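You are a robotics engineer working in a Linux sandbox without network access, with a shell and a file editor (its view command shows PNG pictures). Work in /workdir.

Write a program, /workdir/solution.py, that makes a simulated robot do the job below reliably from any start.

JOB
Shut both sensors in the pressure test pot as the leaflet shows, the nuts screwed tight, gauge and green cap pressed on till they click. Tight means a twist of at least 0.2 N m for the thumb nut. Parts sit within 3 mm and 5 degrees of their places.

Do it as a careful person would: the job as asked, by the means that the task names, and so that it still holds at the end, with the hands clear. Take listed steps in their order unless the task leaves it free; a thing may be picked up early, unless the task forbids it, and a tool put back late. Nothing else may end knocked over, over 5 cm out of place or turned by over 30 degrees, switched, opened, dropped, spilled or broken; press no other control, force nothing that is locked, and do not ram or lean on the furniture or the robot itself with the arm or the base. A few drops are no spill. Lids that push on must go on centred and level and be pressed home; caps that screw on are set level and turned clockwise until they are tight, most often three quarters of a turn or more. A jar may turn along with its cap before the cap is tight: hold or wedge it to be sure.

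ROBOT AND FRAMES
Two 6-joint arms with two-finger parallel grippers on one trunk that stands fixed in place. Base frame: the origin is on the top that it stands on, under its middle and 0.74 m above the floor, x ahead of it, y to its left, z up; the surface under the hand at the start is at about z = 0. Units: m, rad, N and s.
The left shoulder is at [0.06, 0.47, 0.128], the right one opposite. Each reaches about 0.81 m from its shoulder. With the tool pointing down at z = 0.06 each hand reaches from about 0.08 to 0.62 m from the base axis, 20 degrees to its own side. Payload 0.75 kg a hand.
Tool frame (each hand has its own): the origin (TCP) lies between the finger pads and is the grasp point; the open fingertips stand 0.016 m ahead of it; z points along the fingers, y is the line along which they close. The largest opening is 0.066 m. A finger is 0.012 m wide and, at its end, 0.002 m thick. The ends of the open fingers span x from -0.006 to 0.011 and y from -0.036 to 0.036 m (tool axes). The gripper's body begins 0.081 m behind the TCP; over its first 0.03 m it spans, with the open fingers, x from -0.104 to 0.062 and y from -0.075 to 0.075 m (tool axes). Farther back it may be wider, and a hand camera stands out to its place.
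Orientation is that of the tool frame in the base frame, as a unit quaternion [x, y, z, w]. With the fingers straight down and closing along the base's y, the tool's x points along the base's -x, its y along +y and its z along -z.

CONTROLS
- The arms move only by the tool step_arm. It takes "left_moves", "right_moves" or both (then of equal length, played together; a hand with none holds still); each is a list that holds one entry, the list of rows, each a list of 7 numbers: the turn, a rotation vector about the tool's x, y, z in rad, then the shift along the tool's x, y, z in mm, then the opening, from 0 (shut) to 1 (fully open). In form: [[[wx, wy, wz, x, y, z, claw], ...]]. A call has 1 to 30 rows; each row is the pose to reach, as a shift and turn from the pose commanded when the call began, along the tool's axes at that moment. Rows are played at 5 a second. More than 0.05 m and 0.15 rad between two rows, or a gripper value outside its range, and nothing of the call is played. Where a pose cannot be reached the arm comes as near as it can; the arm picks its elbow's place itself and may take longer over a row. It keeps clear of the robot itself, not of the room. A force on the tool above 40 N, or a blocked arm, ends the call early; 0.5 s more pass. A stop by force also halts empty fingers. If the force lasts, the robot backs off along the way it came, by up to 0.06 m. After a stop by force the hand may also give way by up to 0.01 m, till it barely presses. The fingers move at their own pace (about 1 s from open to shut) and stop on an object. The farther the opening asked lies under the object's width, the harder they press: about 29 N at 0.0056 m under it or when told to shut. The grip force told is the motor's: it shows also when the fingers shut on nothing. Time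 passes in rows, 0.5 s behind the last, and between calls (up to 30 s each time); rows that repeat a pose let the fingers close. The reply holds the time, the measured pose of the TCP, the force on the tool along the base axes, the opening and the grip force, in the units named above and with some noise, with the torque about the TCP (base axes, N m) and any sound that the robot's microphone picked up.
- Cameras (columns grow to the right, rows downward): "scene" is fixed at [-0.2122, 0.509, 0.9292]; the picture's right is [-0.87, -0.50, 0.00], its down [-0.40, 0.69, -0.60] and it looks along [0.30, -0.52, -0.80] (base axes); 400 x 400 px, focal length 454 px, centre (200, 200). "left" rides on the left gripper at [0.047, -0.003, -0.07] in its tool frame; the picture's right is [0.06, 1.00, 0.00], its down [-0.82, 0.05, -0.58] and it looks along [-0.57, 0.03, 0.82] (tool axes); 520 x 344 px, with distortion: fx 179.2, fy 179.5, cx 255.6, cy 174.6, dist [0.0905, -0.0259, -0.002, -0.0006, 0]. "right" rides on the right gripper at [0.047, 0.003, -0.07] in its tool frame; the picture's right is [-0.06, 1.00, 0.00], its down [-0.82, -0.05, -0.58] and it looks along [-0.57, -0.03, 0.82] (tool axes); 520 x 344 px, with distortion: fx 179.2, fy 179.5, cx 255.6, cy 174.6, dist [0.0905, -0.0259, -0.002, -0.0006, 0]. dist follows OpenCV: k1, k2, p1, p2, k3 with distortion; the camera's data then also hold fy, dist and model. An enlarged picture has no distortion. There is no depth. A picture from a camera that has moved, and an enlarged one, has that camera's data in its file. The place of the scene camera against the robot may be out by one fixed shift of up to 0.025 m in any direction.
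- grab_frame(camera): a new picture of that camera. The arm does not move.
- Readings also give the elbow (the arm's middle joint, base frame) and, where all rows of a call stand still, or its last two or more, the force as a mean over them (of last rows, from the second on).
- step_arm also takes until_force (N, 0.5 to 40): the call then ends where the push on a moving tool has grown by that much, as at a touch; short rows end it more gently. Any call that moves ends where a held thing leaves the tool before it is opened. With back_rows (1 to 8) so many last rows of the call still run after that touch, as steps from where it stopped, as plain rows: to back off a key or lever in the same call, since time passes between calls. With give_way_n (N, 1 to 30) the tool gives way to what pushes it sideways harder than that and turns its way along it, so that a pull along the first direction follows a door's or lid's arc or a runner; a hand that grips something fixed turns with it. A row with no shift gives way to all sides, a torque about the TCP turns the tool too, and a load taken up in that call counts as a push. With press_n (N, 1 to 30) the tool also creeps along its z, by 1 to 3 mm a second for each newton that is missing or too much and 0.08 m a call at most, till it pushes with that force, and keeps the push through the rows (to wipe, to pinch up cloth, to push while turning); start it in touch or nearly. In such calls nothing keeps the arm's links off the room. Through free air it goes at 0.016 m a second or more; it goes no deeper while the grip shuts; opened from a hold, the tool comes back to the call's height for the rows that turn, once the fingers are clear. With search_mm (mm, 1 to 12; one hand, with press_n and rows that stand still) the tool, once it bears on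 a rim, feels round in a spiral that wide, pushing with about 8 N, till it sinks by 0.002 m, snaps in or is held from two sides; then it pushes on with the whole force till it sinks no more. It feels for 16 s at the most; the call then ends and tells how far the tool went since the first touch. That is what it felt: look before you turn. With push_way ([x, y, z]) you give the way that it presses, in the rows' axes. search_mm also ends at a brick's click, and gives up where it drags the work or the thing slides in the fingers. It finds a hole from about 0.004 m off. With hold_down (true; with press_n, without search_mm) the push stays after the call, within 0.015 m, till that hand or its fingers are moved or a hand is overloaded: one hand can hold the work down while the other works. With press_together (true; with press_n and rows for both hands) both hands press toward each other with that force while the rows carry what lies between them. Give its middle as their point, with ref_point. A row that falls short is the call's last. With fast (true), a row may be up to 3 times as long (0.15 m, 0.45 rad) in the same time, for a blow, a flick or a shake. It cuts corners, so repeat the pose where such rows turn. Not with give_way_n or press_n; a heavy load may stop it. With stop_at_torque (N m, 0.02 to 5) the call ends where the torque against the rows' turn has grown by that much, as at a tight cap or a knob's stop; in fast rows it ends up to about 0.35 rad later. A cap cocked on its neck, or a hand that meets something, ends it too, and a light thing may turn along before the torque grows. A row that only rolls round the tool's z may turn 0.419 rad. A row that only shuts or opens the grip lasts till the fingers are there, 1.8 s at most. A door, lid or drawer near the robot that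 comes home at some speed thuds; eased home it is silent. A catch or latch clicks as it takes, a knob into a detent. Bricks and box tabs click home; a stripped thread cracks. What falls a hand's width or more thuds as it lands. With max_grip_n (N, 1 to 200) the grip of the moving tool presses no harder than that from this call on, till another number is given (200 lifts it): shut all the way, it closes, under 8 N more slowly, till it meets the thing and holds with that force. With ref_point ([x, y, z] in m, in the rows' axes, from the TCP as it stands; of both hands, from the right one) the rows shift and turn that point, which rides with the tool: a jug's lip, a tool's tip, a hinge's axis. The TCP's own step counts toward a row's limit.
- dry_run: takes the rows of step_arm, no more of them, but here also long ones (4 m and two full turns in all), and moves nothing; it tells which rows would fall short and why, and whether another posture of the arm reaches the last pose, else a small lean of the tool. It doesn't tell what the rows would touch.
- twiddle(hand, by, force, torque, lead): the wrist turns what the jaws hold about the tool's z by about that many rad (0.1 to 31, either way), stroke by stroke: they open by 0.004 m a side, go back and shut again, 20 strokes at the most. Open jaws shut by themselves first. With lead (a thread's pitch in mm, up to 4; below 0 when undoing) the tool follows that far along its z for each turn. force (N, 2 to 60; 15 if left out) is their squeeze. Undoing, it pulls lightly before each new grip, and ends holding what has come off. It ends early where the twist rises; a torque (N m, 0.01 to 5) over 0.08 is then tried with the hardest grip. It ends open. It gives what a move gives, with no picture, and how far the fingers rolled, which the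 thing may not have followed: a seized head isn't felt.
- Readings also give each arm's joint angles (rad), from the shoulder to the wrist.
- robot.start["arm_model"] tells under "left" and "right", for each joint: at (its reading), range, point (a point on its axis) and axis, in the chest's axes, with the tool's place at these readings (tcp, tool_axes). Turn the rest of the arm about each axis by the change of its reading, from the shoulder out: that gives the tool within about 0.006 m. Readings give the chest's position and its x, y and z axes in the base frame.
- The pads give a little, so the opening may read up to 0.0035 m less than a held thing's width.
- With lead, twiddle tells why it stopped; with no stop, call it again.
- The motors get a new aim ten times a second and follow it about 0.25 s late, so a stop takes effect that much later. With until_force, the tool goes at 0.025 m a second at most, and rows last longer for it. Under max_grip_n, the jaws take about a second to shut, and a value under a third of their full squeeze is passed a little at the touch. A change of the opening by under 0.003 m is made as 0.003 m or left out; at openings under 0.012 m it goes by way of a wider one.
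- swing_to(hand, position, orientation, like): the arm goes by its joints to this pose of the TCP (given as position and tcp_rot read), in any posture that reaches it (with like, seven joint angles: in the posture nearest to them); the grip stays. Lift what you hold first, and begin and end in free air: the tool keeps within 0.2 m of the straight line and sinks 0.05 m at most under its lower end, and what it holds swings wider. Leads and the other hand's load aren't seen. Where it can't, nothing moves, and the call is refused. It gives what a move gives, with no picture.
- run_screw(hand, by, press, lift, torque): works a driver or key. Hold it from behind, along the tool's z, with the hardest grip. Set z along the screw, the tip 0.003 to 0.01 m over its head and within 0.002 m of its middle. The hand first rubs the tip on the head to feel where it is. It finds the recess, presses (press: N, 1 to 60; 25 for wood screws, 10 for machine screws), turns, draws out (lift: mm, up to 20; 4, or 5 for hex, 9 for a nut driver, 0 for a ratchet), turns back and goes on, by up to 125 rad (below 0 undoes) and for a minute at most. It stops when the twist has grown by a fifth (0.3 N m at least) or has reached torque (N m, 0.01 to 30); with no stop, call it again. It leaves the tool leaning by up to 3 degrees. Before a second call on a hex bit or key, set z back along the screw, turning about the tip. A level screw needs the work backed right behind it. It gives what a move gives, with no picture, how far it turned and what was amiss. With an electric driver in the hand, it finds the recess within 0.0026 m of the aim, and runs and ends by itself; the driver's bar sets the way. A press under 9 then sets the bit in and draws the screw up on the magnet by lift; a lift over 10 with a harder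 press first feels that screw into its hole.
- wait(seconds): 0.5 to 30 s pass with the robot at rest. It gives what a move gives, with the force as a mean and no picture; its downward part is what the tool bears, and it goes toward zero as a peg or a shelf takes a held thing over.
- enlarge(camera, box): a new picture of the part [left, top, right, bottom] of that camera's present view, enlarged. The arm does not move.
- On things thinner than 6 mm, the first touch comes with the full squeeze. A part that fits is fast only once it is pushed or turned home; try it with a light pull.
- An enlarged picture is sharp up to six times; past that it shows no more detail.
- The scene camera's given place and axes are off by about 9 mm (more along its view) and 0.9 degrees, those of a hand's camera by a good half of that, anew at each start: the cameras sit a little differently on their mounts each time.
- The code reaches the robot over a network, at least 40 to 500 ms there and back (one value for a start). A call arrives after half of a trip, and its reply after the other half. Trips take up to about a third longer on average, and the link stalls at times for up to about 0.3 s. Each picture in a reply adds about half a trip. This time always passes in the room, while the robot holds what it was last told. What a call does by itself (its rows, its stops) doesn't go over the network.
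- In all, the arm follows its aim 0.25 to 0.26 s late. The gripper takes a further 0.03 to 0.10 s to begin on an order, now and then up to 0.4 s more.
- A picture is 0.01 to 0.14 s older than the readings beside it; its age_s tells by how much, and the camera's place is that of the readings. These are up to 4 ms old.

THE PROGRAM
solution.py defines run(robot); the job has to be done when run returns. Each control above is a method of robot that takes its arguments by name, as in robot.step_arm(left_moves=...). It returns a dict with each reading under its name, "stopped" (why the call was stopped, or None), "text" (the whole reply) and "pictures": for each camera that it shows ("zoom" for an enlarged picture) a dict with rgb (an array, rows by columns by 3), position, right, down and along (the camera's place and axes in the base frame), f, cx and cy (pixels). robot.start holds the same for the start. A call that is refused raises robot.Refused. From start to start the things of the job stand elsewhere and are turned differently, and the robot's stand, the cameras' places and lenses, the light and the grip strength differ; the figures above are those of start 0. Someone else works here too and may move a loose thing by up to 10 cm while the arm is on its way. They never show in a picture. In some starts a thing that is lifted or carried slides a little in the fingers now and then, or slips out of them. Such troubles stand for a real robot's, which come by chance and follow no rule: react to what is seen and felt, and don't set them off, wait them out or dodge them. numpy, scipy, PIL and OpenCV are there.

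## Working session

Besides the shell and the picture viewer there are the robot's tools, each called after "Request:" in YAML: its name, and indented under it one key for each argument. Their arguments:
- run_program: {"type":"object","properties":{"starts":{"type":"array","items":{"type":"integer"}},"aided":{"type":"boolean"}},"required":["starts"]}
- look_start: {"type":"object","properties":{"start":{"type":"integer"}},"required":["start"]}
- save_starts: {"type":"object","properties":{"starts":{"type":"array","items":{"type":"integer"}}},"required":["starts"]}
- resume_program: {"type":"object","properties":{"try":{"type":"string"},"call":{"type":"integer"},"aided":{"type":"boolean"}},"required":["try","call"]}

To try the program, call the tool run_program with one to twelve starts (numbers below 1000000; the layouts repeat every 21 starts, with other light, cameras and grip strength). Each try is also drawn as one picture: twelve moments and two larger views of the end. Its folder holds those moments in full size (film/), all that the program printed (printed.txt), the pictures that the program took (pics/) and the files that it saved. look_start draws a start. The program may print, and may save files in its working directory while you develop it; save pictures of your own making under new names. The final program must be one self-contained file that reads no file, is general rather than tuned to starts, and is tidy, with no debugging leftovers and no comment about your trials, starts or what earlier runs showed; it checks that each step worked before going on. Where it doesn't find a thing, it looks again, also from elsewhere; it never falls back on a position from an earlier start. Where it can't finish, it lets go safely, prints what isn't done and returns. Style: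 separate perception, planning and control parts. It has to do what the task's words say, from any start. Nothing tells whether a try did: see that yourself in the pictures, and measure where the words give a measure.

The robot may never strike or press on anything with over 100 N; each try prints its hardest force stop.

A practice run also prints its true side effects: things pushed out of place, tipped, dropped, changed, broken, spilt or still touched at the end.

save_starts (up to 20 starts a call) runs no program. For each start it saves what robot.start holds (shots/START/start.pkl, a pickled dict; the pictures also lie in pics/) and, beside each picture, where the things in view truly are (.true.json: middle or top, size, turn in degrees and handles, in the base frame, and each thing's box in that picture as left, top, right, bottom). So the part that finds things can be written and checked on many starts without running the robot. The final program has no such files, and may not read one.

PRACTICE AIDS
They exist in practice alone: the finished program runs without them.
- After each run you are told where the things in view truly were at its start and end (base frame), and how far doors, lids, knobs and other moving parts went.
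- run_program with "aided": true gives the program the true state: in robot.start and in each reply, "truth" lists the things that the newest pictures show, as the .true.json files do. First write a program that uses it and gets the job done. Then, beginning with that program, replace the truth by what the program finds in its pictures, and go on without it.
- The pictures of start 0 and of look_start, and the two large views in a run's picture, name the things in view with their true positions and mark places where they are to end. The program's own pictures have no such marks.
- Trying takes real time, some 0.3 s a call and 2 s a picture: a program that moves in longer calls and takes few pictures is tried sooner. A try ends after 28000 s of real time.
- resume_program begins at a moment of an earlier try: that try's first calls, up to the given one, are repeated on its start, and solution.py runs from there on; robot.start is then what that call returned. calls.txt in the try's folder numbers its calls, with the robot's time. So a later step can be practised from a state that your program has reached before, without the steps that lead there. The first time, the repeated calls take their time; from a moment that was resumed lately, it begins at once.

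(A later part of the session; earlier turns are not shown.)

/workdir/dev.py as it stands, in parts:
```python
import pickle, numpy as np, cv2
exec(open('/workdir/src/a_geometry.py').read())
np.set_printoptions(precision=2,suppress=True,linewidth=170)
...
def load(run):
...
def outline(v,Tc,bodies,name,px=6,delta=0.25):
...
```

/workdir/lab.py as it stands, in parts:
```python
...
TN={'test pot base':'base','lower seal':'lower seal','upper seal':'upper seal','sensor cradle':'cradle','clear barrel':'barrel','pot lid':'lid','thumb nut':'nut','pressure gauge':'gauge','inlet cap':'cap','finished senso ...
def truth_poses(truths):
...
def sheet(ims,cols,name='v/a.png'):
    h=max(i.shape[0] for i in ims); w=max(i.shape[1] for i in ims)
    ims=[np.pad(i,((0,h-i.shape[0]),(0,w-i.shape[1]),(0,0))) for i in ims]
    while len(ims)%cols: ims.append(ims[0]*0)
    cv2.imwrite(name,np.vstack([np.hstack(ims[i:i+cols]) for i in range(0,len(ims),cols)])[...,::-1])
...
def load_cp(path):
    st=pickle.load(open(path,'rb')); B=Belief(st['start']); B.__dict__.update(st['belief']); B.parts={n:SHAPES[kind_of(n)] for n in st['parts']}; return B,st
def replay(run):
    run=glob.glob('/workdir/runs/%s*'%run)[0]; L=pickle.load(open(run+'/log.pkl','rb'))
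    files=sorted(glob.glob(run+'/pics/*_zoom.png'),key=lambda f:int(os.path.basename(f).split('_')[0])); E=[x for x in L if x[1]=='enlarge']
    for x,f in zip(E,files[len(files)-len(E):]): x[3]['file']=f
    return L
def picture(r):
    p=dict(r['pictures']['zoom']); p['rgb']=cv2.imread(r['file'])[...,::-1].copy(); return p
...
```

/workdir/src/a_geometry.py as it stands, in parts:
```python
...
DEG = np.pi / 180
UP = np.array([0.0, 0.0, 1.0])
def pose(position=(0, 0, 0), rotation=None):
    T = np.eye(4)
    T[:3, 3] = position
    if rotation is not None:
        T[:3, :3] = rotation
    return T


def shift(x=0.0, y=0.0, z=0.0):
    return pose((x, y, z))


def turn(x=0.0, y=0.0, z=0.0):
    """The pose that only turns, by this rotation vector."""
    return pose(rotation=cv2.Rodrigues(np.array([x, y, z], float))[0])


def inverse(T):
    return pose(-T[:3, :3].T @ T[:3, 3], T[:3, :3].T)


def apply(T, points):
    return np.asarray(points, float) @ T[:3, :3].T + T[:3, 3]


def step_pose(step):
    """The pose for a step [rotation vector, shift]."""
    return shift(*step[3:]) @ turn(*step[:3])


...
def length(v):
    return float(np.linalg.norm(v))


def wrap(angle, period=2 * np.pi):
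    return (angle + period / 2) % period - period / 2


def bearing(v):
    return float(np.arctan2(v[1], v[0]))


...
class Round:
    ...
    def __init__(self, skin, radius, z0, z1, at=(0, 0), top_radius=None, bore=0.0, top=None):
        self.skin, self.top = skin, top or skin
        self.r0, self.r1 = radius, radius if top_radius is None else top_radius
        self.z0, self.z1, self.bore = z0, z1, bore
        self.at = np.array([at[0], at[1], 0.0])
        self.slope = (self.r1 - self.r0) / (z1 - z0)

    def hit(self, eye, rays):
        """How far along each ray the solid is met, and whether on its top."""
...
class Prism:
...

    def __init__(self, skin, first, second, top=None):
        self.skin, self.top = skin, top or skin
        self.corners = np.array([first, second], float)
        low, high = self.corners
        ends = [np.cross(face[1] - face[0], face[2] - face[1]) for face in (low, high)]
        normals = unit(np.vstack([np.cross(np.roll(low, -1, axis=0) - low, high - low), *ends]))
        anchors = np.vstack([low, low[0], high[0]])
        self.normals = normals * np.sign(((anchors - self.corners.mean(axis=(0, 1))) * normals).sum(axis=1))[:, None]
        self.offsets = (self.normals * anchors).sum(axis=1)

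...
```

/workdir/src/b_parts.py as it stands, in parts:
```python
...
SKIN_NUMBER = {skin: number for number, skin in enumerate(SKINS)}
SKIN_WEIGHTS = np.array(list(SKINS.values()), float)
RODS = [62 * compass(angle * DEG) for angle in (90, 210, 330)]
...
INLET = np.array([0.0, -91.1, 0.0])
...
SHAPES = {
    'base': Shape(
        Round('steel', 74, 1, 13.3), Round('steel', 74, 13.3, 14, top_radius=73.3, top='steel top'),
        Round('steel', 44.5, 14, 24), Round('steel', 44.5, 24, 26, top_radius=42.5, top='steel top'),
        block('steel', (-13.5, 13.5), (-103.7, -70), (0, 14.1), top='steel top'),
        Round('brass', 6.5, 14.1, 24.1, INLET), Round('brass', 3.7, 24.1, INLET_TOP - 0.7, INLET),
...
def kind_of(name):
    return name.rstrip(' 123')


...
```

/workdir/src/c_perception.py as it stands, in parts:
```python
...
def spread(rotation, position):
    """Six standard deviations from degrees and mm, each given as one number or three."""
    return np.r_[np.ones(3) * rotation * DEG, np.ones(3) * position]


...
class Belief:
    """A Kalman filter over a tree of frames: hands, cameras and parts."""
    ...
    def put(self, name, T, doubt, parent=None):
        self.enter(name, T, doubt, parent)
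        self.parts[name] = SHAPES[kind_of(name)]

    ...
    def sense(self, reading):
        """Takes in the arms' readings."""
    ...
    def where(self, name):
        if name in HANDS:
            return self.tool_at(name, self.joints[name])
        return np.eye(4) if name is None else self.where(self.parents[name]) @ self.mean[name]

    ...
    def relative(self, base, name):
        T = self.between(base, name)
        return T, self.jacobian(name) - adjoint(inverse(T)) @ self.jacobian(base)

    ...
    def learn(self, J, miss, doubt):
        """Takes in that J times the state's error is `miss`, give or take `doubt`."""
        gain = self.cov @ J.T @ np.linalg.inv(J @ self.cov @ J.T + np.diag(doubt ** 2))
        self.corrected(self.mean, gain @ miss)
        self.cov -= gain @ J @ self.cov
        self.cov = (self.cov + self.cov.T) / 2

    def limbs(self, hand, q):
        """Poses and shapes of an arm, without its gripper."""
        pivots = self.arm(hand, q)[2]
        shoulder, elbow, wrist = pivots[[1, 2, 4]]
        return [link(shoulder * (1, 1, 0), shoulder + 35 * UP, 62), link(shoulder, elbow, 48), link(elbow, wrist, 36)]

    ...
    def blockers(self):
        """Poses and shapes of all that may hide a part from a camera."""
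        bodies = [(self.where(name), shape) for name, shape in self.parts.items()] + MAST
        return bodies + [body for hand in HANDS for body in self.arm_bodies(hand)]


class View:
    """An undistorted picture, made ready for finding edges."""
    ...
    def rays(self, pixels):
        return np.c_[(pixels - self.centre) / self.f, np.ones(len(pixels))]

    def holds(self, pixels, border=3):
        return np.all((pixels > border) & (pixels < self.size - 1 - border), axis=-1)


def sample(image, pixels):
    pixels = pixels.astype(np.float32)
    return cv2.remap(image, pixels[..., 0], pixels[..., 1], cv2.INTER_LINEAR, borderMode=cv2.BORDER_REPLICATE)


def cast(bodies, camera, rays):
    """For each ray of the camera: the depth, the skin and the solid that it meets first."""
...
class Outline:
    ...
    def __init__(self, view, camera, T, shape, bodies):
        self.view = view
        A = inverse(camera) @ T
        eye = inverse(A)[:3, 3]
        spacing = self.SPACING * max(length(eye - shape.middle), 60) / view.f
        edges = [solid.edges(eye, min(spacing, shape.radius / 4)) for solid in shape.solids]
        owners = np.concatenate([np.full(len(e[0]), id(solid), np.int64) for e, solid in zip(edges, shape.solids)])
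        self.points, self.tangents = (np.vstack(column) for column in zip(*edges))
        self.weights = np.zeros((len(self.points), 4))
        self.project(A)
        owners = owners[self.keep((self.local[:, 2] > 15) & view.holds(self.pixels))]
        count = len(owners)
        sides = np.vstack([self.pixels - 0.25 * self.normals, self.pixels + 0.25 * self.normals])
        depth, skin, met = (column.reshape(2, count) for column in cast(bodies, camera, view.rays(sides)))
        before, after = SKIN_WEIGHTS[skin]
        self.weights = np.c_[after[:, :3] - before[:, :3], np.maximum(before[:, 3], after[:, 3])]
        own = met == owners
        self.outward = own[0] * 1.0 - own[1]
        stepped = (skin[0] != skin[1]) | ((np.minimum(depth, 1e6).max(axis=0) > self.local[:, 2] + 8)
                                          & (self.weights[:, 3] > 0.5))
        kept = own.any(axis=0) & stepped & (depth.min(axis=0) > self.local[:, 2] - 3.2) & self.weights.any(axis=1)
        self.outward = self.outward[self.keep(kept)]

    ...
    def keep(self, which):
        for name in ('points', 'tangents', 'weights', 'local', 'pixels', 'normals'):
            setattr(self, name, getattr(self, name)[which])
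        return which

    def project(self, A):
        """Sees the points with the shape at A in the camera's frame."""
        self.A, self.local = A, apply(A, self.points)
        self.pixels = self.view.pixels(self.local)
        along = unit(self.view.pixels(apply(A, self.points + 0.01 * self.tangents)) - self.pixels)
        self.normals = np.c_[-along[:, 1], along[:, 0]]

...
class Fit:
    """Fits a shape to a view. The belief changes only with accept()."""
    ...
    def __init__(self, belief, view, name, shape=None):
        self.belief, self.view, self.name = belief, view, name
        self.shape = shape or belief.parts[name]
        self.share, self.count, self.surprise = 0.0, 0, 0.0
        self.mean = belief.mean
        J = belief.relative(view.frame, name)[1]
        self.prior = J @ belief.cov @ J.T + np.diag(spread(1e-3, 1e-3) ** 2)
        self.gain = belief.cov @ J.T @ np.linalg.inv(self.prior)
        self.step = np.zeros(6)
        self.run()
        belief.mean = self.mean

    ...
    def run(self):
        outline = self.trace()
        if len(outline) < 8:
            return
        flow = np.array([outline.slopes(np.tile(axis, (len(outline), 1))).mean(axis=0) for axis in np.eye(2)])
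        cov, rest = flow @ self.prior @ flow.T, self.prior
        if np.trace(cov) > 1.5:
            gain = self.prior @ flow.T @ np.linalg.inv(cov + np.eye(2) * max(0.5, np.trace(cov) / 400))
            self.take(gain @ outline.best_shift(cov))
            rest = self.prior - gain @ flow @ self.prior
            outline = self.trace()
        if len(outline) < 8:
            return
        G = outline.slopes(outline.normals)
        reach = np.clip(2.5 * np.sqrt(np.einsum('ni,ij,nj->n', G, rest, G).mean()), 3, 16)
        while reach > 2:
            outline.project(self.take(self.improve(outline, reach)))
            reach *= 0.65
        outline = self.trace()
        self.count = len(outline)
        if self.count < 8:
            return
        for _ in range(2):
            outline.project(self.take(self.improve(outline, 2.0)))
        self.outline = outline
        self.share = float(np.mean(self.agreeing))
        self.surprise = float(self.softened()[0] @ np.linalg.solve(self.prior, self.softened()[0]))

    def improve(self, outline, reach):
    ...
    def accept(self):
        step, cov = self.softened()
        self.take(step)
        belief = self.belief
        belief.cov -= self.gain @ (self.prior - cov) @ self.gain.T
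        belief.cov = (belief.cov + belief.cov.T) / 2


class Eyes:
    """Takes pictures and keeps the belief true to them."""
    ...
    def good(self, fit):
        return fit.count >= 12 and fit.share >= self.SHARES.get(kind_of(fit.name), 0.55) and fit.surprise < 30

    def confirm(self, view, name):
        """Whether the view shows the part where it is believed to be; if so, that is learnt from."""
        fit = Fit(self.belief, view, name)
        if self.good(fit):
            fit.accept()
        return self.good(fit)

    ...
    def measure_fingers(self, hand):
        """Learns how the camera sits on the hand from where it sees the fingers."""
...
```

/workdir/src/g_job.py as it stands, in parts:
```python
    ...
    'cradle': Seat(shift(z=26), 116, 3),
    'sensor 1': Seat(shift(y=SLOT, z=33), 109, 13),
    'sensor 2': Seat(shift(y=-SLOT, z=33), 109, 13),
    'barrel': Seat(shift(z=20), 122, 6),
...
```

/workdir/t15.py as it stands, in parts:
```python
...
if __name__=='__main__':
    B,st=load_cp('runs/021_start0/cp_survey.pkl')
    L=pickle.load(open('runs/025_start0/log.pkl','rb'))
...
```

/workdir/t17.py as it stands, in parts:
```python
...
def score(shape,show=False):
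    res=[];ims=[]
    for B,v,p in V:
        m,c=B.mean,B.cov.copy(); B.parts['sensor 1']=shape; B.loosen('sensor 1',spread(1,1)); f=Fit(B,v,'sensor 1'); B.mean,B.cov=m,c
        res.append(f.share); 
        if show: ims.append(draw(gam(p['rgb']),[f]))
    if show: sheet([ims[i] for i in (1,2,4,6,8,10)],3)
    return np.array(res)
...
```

```bash
cd /workdir
cat > t19.py <<'E'
from lab import *
import collections
S=collections.defaultdict(list); ims=[]
for run in sorted(glob.glob('runs/035_*'))+['runs/021_start0']:
    B,st=load_cp(run+'/cp_survey.pkl'); k=0
    for n,kind,kw,r in replay(os.path.basename(run)+''):
        if n>20: break
        if kind!='enlarge':
            B.sense(r); continue
        if n<5: continue
        cam=kw['camera']; v=View(B,cam,picture(r)); k+=1
        for name in sorted(B.parts,key=lambda n:-B.parts[n].radius):
            if name!='leaflet':
                f=Fit(B,v,name)
                if f.share>.5: f.accept()
        yy,xx=np.mgrid[2:345:2,2:518:2]; px=np.c_[xx.ravel(),yy.ravel()].astype(float); C=B.where(v.frame); rays=v.rays(px)
        bodies=B.blockers(); d,skin,met=cast(bodies,C,rays)
        tone=v.tone[yy.ravel(),xx.ravel()]; w=rays@C[:3,:3].T; t=-C[2,3]/w[:,2]; g=C[:3,3]+w*t[:,None]
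        tab=np.isinf(d)&(t>0)&(g[:,0]>0)&(g[:,0]<380)&(abs(g[:,1])<400)
        ref=np.median(tone[tab],axis=0); S['ref'].append(ref[None]); S['table'].append(tone[tab]-ref)
        for name in B.parts:
            for sk in set(s.skin for s in B.parts[name].solids)|set(s.top for s in B.parts[name].solids):
                ids=[id(s) for s in B.parts[name].solids]
                m=(np.isin(met,ids)&(skin==SKIN_NUMBER[sk])).reshape(xx.shape)
                m=cv2.erode(m.astype(np.uint8),np.ones((2,2) if B.parts[name].radius<20 else (3,3),np.uint8)).ravel()>0
                if m.sum()>2: S[kind_of(name)+'/'+sk].append((tone[m]-ref)[np.random.randint(0,m.sum(),60)])
        if k in (1,6): ims.append(picture(r)['rgb'])
for k in sorted(S):
    X=np.vstack(S[k]); print('%-22s'%k,len(S[k]),*[np.percentile(X[:,c],[3,15,50,85,97]) for c in range(3)])
sheet(ims[:12],3)
E
sed -i "s#run=glob.glob('/workdir/runs/%s\*'%run)\[0\]; L=#run=sorted(glob.glob('/workdir/runs/%s*'%run))[0]; L=#" lab.py; python3 t19.py
```

```text
barrel/glass           41 [-0.92 -0.42 -0.21 -0.08  0.01] [-0.25 -0.21 -0.12 -0.06 -0.02] [-0.    0.03  0.06  0.09  0.11]
base/brass             12 [-1.18 -0.98 -0.74 -0.48 -0.36] [0.08 0.16 0.23 0.27 0.34] [-1.1  -0.88 -0.7  -0.49 -0.27]
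base/steel             24 [-0.79 -0.58 -0.4  -0.19  0.09] [-0.07 -0.04 -0.01  0.    0.03] [0.   0.03 0.08 0.14 0.18]
base/steel top         56 [-0.44 -0.35 -0.2   0.3   0.45] [-0.08 -0.06 -0.03 -0.01  0.  ] [0.08 0.09 0.12 0.17 0.18]
cap/green              17 [-1.21 -0.82 -0.58 -0.47 -0.32] [-0.9  -0.83 -0.68 -0.45 -0.22] [-0.52 -0.48 -0.38 -0.28 -0.16]
cradle/yellow          32 [-1.5  -1.03 -0.89 -0.55 -0.42] [0.1  0.12 0.19 0.21 0.33] [-1.23 -0.96 -0.7  -0.34 -0.27]
cradle/yellow top      13 [-0.31 -0.21 -0.11 -0.06  0.03] [0.08 0.12 0.13 0.14 0.14] [-0.96 -0.91 -0.7  -0.61 -0.56]
gauge/black            25 [-1.56 -1.52 -1.45 -1.29 -1.16] [-0.01  0.    0.02  0.05  0.08] [-0.02 -0.    0.04  0.1   0.13]
gauge/white            28 [-1.32  0.16  0.26  0.33  0.37] [-0.05 -0.04 -0.03 -0.02  0.01] [0.08 0.12 0.12 0.13 0.14]
holder/wood            49 [-1.28 -0.82 -0.48 -0.24 -0.13] [0.08 0.12 0.17 0.2  0.22] [-0.27 -0.23 -0.16 -0.05  0.02]
leaflet/white          56 [-0.79 -0.36  0.02  0.17  0.22] [-0.2  -0.03 -0.02 -0.01  0.03] [-0.02  0.07  0.1   0.11  0.41]
lid/blue               51 [-1.2  -1.06 -0.94 -0.6  -0.25] [-0.78 -0.76 -0.69 -0.51 -0.41] [0.6  0.64 0.7  0.77 0.79]
lid/brass              37 [-1.85 -1.44 -1.15 -0.65 -0.27] [-0.31 -0.12  0.03  0.15  0.22] [-0.73 -0.57 -0.36 -0.09  0.09]
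lower seal/black       23 [-1.35 -1.11 -1.01 -0.89 -0.72] [-0.05 -0.04 -0.03 -0.01  0.08] [0.01 0.11 0.14 0.16 0.18]
nut/brass              126 [-1.32 -0.95 -0.75 -0.44 -0.17] [0.01 0.13 0.19 0.23 0.28] [-0.92 -0.82 -0.59 -0.31 -0.1 ]
ref                    56 [4.95 5.   5.07 5.17 5.2 ] [0.04 0.05 0.08 0.1  0.15] [-0.25 -0.22 -0.16 -0.13 -0.1 ]
sensor/black           72 [-1.86 -1.57 -1.21 -0.81 -0.68] [-0.06 -0.04  0.    0.07  0.12] [-0.07  0.    0.12  0.17  0.18]
sensor/steel           24 [-0.9  -0.77 -0.51 -0.03  0.41] [-0.07 -0.03  0.04  0.09  0.13] [-0.09 -0.04  0.01  0.12  0.17]
table                  56 [-0.65 -0.17  0.    0.1   0.16] [-0.02 -0.01  0.    0.01  0.1 ] [-0.06 -0.02  0.    0.01  0.05]
upper seal/red         28 [-1.1  -0.83 -0.75 -0.66 -0.6 ] [0.79 0.83 0.89 0.94 0.97] [-0.06  0.01  0.03  0.05  0.06]
```

View /workdir/v/a.png

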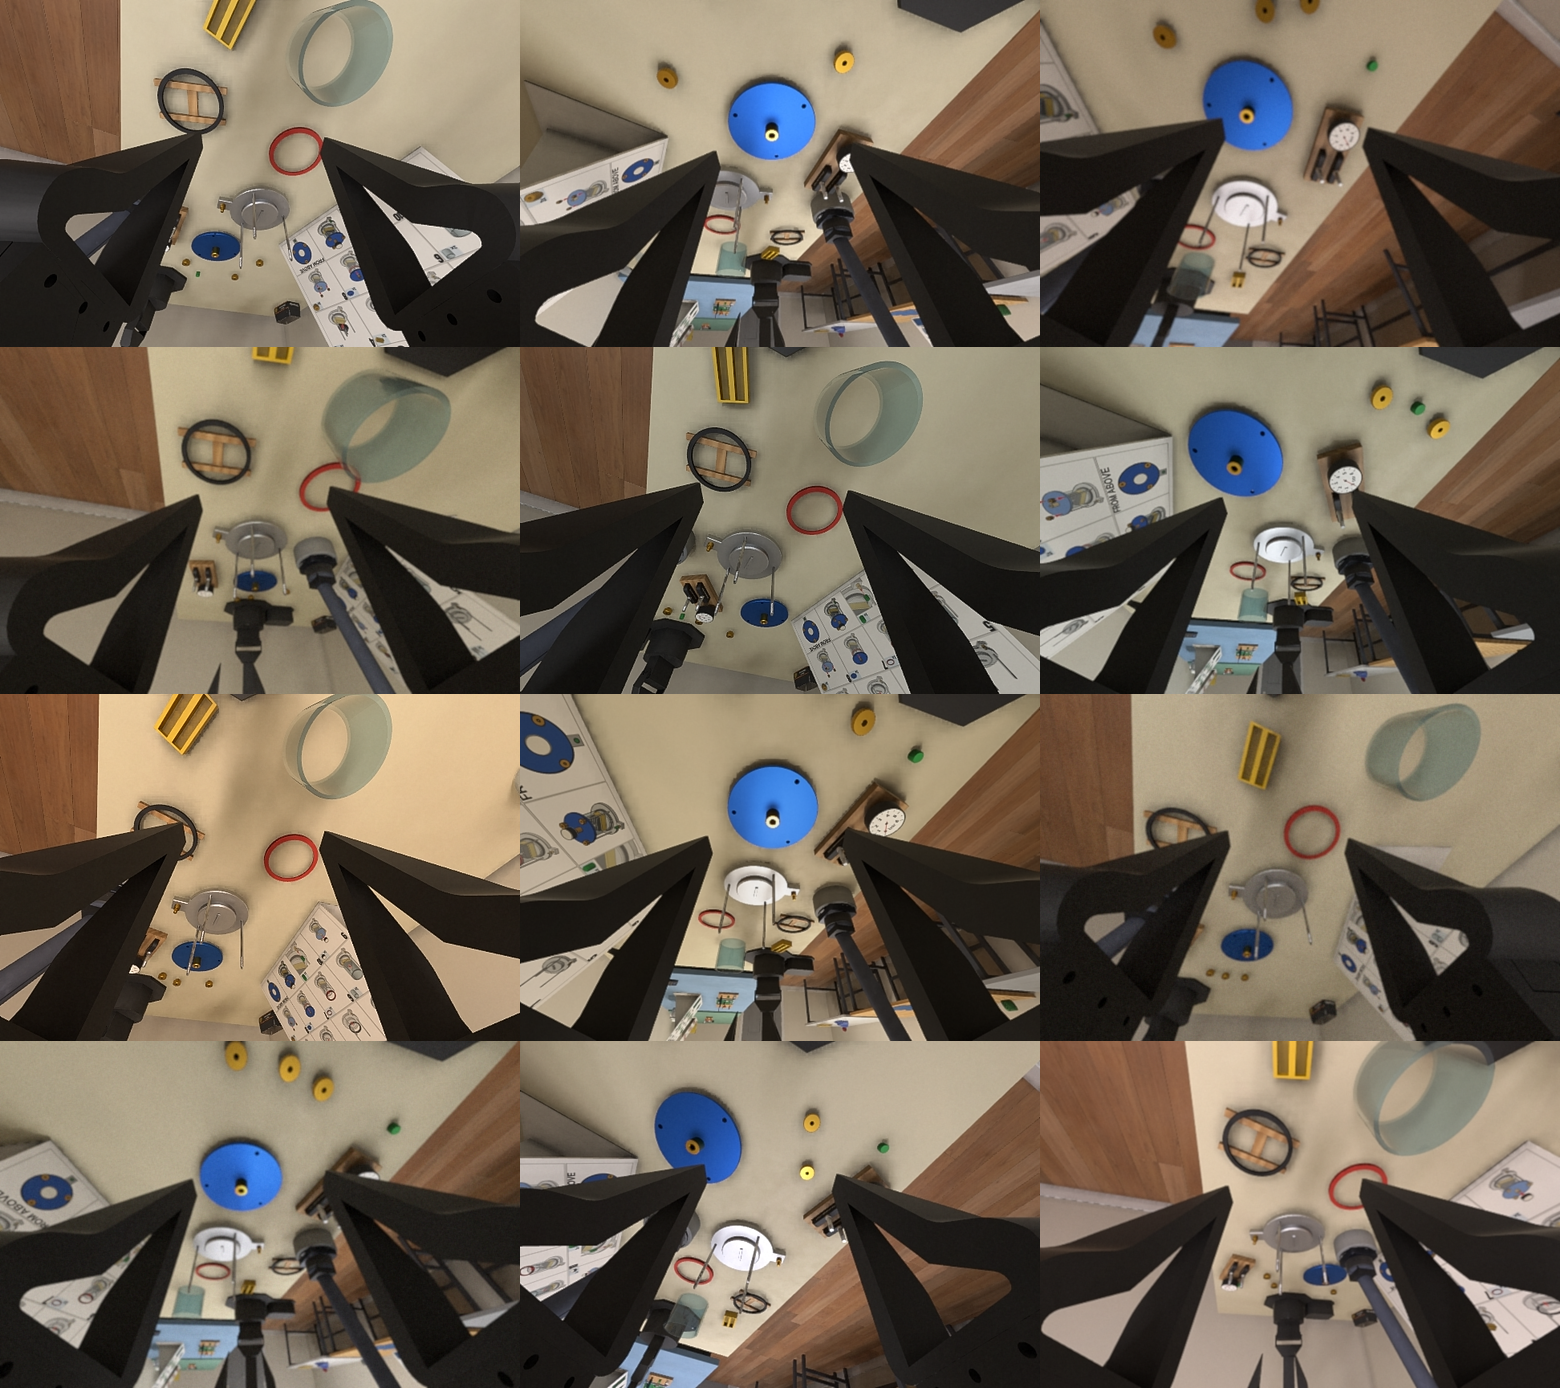

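```bash
cd /workdir && cat > src/d_finder.py <<'E'


# ======================================================================
# Perception: finding parts on the table by their colour and footprint.
# ======================================================================

# Each colour's range against the table: lightness, red against green, blue against green.
COLOURS = {
    'table': ((-0.5, -0.035, -0.05), (0.4, 0.04, 0.04)),
    'grey': ((-0.65, -0.09, 0.055), (1, 0.02, 0.25)),
    'white': ((0.02, -0.09, 0.055), (1, 0.02, 0.25)),
    'black': ((-3, -0.12, -0.1), (-0.62, 0.13, 0.28)),
    'red': ((-2, 0.5, -0.25), (0.5, 2, 0.3)),
    'blue': ((-2, -2, 0.35), (0.6, -0.25, 2)),
    'green': ((-2, -2, -2), (0.4, -0.25, -0.1)),
    'yellow': ((-2, -0.05, -2), (0.8, 0.4, -0.3)),
    'glass': ((-0.8, -0.33, 0.0), (0.3, -0.055, 0.17)),
    'wood': ((-1.1, 0.08, -0.3), (0.3, 0.27, 0.0)),
}


class Footprint:
    """How a part looks from above: a patch of colour at a height, with none of it beyond `margin`.

    `size` is a ring's two radii, or a rectangle's two sides if it has `yaws`. A part stands at `foot`. Its
    `marks` are spots of a skin that tell how it is turned."""

    CELL = 2.5

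    def __init__(self, colour, height, size, margin, yaws=0, foot=0.0, marks=None):
        self.colour, self.height, self.foot, self.marks = colour, height, foot, marks
        self.yaws = np.arange(max(yaws, 1)) * np.pi / max(yaws, 1)
        extent = int(((np.hypot(*size) / 2 if yaws else size[1]) + margin + 12) / self.CELL)
        x, y = np.meshgrid(*[np.arange(-extent, extent + 1) * self.CELL] * 2)
        self.stencils = []
        for yaw in self.yaws:
            if yaws:
                beyond = np.maximum(np.abs(x * np.cos(yaw) + y * np.sin(yaw)) - size[0] / 2,
                                    np.abs(y * np.cos(yaw) - x * np.sin(yaw)) - size[1] / 2)
            else:
                beyond = np.maximum(np.hypot(x, y) - size[1], size[0] - np.hypot(x, y))
            masks = beyond <= 0, (beyond > margin) & (beyond < margin + 9)
            self.stencils.append([(mask / mask.sum()).astype(np.float32) for mask in masks])


FOOTPRINTS = {
    'base': Footprint('grey', 14, (-1, 72), 5, marks=('brass', [INLET + 20 * UP])),
    'lid': Footprint('blue', 13, (16, 71), 5, marks=('hole', [rod + 13.2 * UP for rod in RODS])),
    'barrel': Footprint('glass', 45, (38, 54), 26),
    'upper seal': Footprint('red', 6, (45.5, 54), 4),
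    'lower seal': Footprint('black', 12, (45.5, 52.5), 4, foot=9),
    'cradle': Footprint('yellow', 14, (74, 42), 6, yaws=18),
    'holder': Footprint('wood', 13, (150, 68), 6, yaws=18),
    'gauge': Footprint('white', 48, (-1, 21), 3, foot=5),
    'sensor': Footprint('black', 27, (62, 12), 6, yaws=18, foot=4),
    'nut': Footprint('yellow', 10, (4, 12), 6),
    'cap': Footprint('green', 9, (-1, 6), 6),
}
STOCK = ['base', 'lid', 'upper seal', 'lower seal', 'cradle', 'barrel', 'holder', 'gauge', 'sensor 1', 'sensor 2',
         'nut 1', 'nut 2', 'nut 3', 'cap']


class Overlook:
    """What a whole picture shows of the table."""

    RANGE = 420.0
    COARSE = 4

    def __init__(self, belief, view):
        self.view, self.camera = view, belief.where(view.frame)
        self.height = self.camera[2, 3]
        tone = view.tone[::self.COARSE, ::self.COARSE]
        rows, columns = np.indices(tone.shape[:2])
        rays = view.rays(np.c_[columns.ravel(), rows.ravel()] * float(self.COARSE))
        depth = cast(belief.blockers(), self.camera, rays)[0]
        rays = rays @ self.camera[:3, :3].T
        ground = self.camera[:3, 3] - rays * self.height / np.minimum(rays[:, 2:], -1e-3)
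        near = np.isinf(depth) & (np.abs(ground[:, :2] - (180, 0)) < (200, 420)).all(axis=1)
        self.table = np.median(tone.reshape(-1, 3)[near if near.sum() > 200 else np.isinf(depth)], axis=0)
        tops = np.where(np.isinf(depth), 0, self.height + rays[:, 2] * np.minimum(depth, 1e4))
        tops = cv2.dilate(tops.reshape(rows.shape).astype(np.float32), np.ones((3, 3)))
        self.tops = cv2.resize(tops, tuple(view.size), interpolation=cv2.INTER_NEAREST)

    def mask(self, colour):
        low, high = COLOURS[colour]
        return np.all((self.view.tone > self.table + low) & (self.view.tone < self.table + high), axis=2)

    def read(self, image, points):
        """The image at these points, and whether nothing known hides them."""
        local = apply(inverse(self.camera), points)
        pixels = self.view.pixels(local)
        shown = (local[..., 2] > 20) & self.view.holds(pixels, 1) & (sample(self.tops, pixels) <= points[..., 2] + 1)
        return sample(image.astype(np.float32), pixels) * shown, shown.astype(np.float32)

    def candidates(self, footprint):
        """The poses at which the picture best matches a footprint, with their scores."""
        steps = np.arange(-self.RANGE, self.RANGE, footprint.CELL)
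        x, y = np.meshgrid(steps, steps)
        points = np.dstack([x + self.camera[0, 3], y + self.camera[1, 3], np.full_like(x, footprint.height)])
        coloured, shown = self.read(self.mask(footprint.colour), points)
        scores = []
        for stencils in footprint.stencils:
            (inside, outside), (seen, rim) = ([cv2.filter2D(image, -1, stencil, borderType=cv2.BORDER_CONSTANT)
                                               for stencil in stencils] for image in (coloured, shown))
            scores.append((inside / np.maximum(seen, 0.8) - outside / np.maximum(rim, 0.3)) * (rim > 0.4))
        best = np.max(scores, axis=0) * (np.hypot(x, y) < 1.25 * self.height)
        peaks = np.argwhere((best > 0.35) & (best == cv2.dilate(best, np.ones((9, 9)))))
        found = [(best[i, j], pose((*points[i, j, :2], footprint.foot))
                  @ turn(z=footprint.yaws[np.argmax([score[i, j] for score in scores])])) for i, j in peaks]
        return sorted(found, key=lambda candidate: -candidate[0])[:5]

    def turned_to_marks(self, T, skin, spots):
        """The pose turned so that the spots fall where the picture shows that skin best, or None."""
        poses = [T @ turn(z=angle) for angle in np.radians(np.arange(0, 360, 1.5))]
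        strength = (self.view.tone - self.table) @ SKIN_WEIGHTS[SKIN_NUMBER[skin], :3]
        pixels = self.view.pixels(np.array([apply(inverse(self.camera) @ turned, spots) for turned in poses]))
        shown = self.view.holds(pixels) & (sample(self.tops, pixels) <= 1)
        values = sample(cv2.GaussianBlur(strength, (0, 0), 0.8), pixels)
        if shown.mean() < 0.4:
            return None
        scores = ((values - np.median(values[shown])) * shown).sum(axis=1) / len(spots)
        return poses[np.argmax(scores)] if scores.max() > 0.2 else None

    def leaflet_votes(self, poses):
        """How well the leaflet's white face, with table around it, fits each of these poses."""
        face = [(x, -97 + 131 * up, 265 * up) for x in np.linspace(-195, 195, 7) for up in (0.05, 0.3, 0.6, 0.9)]
        around = [(x, -115, 0) for x in np.linspace(-195, 195, 7)]
        around += [(x, -97 + 131 * up, 265 * up) for x in (-228, 228) for up in (0.05, 0.2, 0.4, 0.6)]
        points = np.einsum('nij,kj->nki', poses[:, :3, :3], face + around) + poses[:, None, :3, 3]
        white = self.mask('grey') * 1.0 - self.mask('table')
        signs = np.r_[np.ones(len(face)), np.full(len(around), -1.5)]
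        return np.concatenate([self.read(white * (self.tops < 1), some)[0] @ signs
                               for some in np.array_split(points, len(points) // 20000 + 1)])


class Finder:
    """Enters parts into the belief when they are first seen, and drops those that other views deny."""

    def __init__(self, belief, eyes):
        self.belief, self.eyes = belief, eyes
        self.votes, self.overlooks = {}, []

    def missing(self, names=STOCK):
        return [name for name in names if name not in self.belief.parts or self.votes[name] < 2]

    def take_stock(self, view, names=STOCK):
        """Checks the parts that are known against a whole picture, and seeks those that are not."""
        belief = self.belief
        for name in [name for name in STOCK if name in belief.parts]:
            fit = Fit(belief, view, name)
            if self.eyes.good(fit):
                fit.accept()
                self.votes[name] += 1
            elif fit.count >= 20 and fit.share < 0.3 and name in names:
                self.votes[name] -= 1
                if self.votes[name] <= 0:
                    del belief.parts[name]
        overlook = Overlook(belief, view)
        for name in names:
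            if name not in belief.parts and self.seek(overlook, name):
                self.votes[name] = 1
                overlook = Overlook(belief, view)
        self.overlooks.append(overlook)

    def seek(self, overlook, name):
        belief, footprint = self.belief, FOOTPRINTS[kind_of(name)]
        for _, T in overlook.candidates(footprint):
            if self.try_at(overlook, name, T, footprint):
                return True
            belief.parts.pop(name, None)
        return False

    def try_at(self, overlook, name, T, footprint):
        """Enters the part at about T if its outline is there."""
        belief, view = self.belief, overlook.view
        doubt = spread((0.2, 0.2, 5), (30, 30, 4 if footprint.foot else 0.4))
        for shape, slack in ((SHAPES[kind_of(name)], 5.0), (SHAPES[kind_of(name)], 2.0)):
            belief.put(name, T, doubt)
            cov = belief.cov.copy()
            belief.tie(view.frame, name, slack)
            fit = Fit(belief, view, name)
            T = T @ step_pose(fit.step * (0, 0, 1, 1, 1, 0))
            belief.cov = cov
            if footprint.marks and slack > 2:
                T = overlook.turned_to_marks(T, *footprint.marks)
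            if T is None or fit.count < 12:
                return False
        if not self.eyes.good(fit) or (footprint.marks and fit.marked < 0.4):
            return False
        belief.put(name, T, doubt)
        belief.tie(view.frame, name, 2.0)
        return self.eyes.confirm(view, name)

    def place_leaflet(self):
        """Enters the leaflet where the pictures taken so far agree that it is."""
        grid = itertools.product(np.arange(-330, 640, 25), np.arange(-300, 301, 25), np.radians(np.arange(-40, 41, 10)))
        steps = np.array([(x, y, yaw + np.copysign(np.pi / 2, 150 - x)) for x, y, yaw in grid if abs(x - 150) > 220])
        for _ in range(2):
            poses = np.array([shift(x, y) @ turn(z=yaw) for x, y, yaw in steps])
            votes = sum(overlook.leaflet_votes(poses) for overlook in self.overlooks)
            steps = steps[np.argmax(votes)] + list(itertools.product(
                np.arange(-24, 25, 6), np.arange(-40, 41, 10), np.radians(np.arange(-10, 11, 2))))
        if votes.max() > 15:
            self.belief.put('leaflet', poses[np.argmax(votes)], spread(3, 10))
        return votes.max()
E
python3 - <<'E'
p='/workdir/src/c_perception.py'; s=open(p).read()
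s=s.replace('''    def limbs(self, hand, q):''','''    def tie(self, camera, name, doubt):
        """Takes in that the part is within `doubt` of the line of sight on which it is believed to be."""
        T, J = self.relative(camera, name)
        across = np.linalg.svd((T[:3, :3].T @ T[:3, 3])[None])[2][1:]
        self.learn(across @ J[3:], np.zeros(2), np.full(2, doubt))

    def limbs(self, hand, q):''')
s=s.replace('''        self.weights = np.zeros((len(self.points), 4))
        self.project(A)''','''        self.marks = np.concatenate([np.full(len(e[0]), solid.aside) for e, solid in zip(edges, shape.solids)])
        self.weights = np.zeros((len(self.points), 4))
        self.project(A)''')
s=s.replace("for name in ('points', 'tangents', 'weights', 'local', 'pixels', 'normals'):","for name in ('points', 'tangents', 'marks', 'weights', 'local', 'pixels', 'normals'):")
s=s.replace("self.share, self.count, self.surprise = 0.0, 0, 0.0","self.share, self.marked, self.count, self.surprise = 0.0, 0.0, 0, 0.0")
s=s.replace("        self.share = float(np.mean(self.agreeing))\n","        self.share = float(np.mean(self.agreeing))\n        self.marked = (self.agreeing & outline.marks).sum() / max(outline.marks.sum(), 12)\n")
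open(p,'w').write(s)
p='/workdir/src/a_geometry.py'; s=open(p).read()
s=s.replace("        self.slope = (self.r1 - self.r0) / (z1 - z0)\n","        self.slope = (self.r1 - self.r0) / (z1 - z0)\n        self.aside = bool(self.at.any())\n")
s=s.replace('''    def __init__(self, skin, first, second, top=None):''','''    aside = True

    def __init__(self, skin, first, second, top=None):''')
open(p,'w').write(s)
E
cat > t20.py <<'E'
# offline finder test on survey runs
from lab import *
import sys
TN['leaflet']='leaflet'
class R: pass
V='-v' in sys.argv
for run in [a for a in sys.argv[1:] if a[0]!='-'] or sorted(os.path.basename(r) for r in glob.glob('runs/035_*'))+['021_start0']:
    L=replay(run); st=pickle.load(open(glob.glob('runs/%s*/cp_survey.pkl'%run)[0],'rb'))['start']
    P=truth_poses([st.get('truth')]+[r.get('truth') for n,k,kw,r in L if n<=20])
    B=Belief(st); rb=R(); rb.start=st; E=Eyes(rb,B); F=Finder(B,E); t0=time.time(); first={}
    if V:
        o=Finder.try_at
        def ta(self,ov,name,T,fp,o=o):
            r=o(self,ov,name,T,fp); print('     try',name,T[:2,3],r); return r
        Finder.try_at=ta
    for n,kind,kw,r in L:
        if n>20: break
        if kind!='enlarge': B.sense(r); continue
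        cam=kw['camera']
        if n<5:
            rb.enlarge=lambda **k: {'pictures':{'zoom':picture(r)}}; E.measure_fingers(cam); continue
        F.take_stock(View(B,cam,picture(r)))
        for p in B.parts: first.setdefault(p,n)
        if V: print('  ',n,{p:F.votes[p] for p in B.parts})
    t1=time.time(); v=F.place_leaflet()
    print(run,'%.1fs %.1fs'%(t1-t0,time.time()-t1),'leaflet votes',v,'missing',F.missing())
    out=[]
    for p in B.parts:
        T=B.where(p); c=[U for k,U in P.items() if kind_of(k)==kind_of(p)]
        if not c: out.append(p+':?'); continue
        U=min(c,key=lambda U:length((U-T)[:2,3])); per={'base':360,'leaflet':360,'lid':120,'cradle':180,'holder':180,'sensor':180}.get(kind_of(p))
        out.append('%s@%s/%s:%.0f%s'%(p,first.get(p),F.votes.get(p),length((U-T)[:2,3]),'/%.0fd'%wrap((bearing(T[:3,0])-bearing(U[:3,0]))/DEG,per) if per else '')+('z%.1f'%T[2,3] if abs(T[2,3])>1 else ''))
    print('   ',' '.join(out),flush=True)
E
python3 t20.py
```

```text
035_start1 8.4s 0.6s leaflet votes 145.9404296875 missing ['nut 2']
    base@6/8:6/-1d upper seal@6/8:7 lower seal@6/7:6z8.5 cradle@6/6:7/-1d barrel@6/6:8 holder@6/2:370/3d lid@12/5:5/-1d gauge@8/3:4z5.1 nut 1@14/3:591 nut 2@14/1:702 nut 3@14/3:628 cap@14/2:6 sensor 2@12/3:5/-0dz5.1 sensor 1@12/2:38/1dz2.5 leaflet@None/None:8/3d
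035_start12 5.9s 0.6s leaflet votes 73.8955078125 missing ['holder']
    base@6/6:4/-1d lid@6/5:4/-0d gauge@6/6:1z4.8 sensor 1@6/7:1/0dz4.3 sensor 2@6/7:0/-0dz4.9 nut 1@6/3:5 cap@6/3:3 nut 2@8/4:4 nut 3@10/4:4 upper seal@14/3:6 lower seal@14/4:4z8.8 cradle@14/3:6/-0d holder@6/1:632/-12d barrel@16/2:7 leaflet@None/None:685/164d
035_start15 7.6s 0.6s leaflet votes 167.81640625 missing ['sensor 2']
    base@6/6:3/-0d upper seal@6/7:3 lower seal@6/6:3z8.5 cradle@6/5:1/-0d barrel@6/6:1 holder@6/3:449/-32d lid@12/5:4/-0d gauge@14/3:5z4.9 sensor 1@14/2:4/-0dz6.3 nut 1@14/3:5 nut 2@14/2:7 nut 3@14/3:5 cap@14/3:6 sensor 2@8/1:27/1dz5.2 leaflet@None/None:3/5d
035_start3 7.5s 0.6s leaflet votes 153.04150390625 missing ['holder', 'nut 3']
    base@6/8:1/1d upper seal@6/8:0 lower seal@6/6:2z8.8 cradle@6/4:2/0d barrel@6/4:1 holder@6/1:437/13d lid@14/4:3/1d gauge@14/3:4z6.3 sensor 2@6/2:4/-0dz5.5 nut 1@14/3:4 nut 2@14/2:5 nut 3@14/1:5 sensor 1@6/2:3/19dz3.6 cap@16/2:5 leaflet@None/None:24/-1d
035_start7 7.6s 0.6s leaflet votes 132.18310546875 missing []
    upper seal@6/6:5 lower seal@6/5:2z9.3 cradle@6/6:5/-0d barrel@6/4:7 holder@6/2:418/13d base@8/7:4/-0d sensor 1@8/2:1/0dz7.7 lid@14/4:2/-1d gauge@14/2:2z6.1 sensor 2@14/3:1/-0dz5.4 nut 1@12/3:4 nut 2@14/2:4 nut 3@14/3:3 cap@12/3:3 leaflet@None/None:13/1d
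035_start8 6.6s 0.6s leaflet votes 64.611328125 missing []
    base@6/8:4/-0d lid@6/6:1/-1d sensor 1@6/6:4/-1dz4.7 nut 1@6/6:1 nut 2@6/6:3 cap@6/4:3 gauge@8/5:3z5.1 sensor 2@8/6:4/-1dz5.2 nut 3@8/2:1 upper seal@14/3:6 lower seal@14/4:6z8.5 cradle@14/3:7/-1d holder@6/2:316/14d barrel@16/2:7 leaflet@None/None:661/-176d
021_start0 7.9s 0.6s leaflet votes 174.013671875 missing ['holder', 'nut 1']
    upper seal@6/7:2 lower seal@6/6:2z9.3 cradle@6/4:1/-0d barrel@6/6:3 holder@6/1:321/68d base@12/5:3/-0d lid@14/4:3/0d gauge@14/3:3z5.8 sensor 1@14/2:2/-3dz4.6 sensor 2@14/2:24/-1dz3.2 nut 1@14/1:4 nut 2@14/2:4 nut 3@14/2:3 cap@16/2:3 leaflet@None/None:13/0d
```

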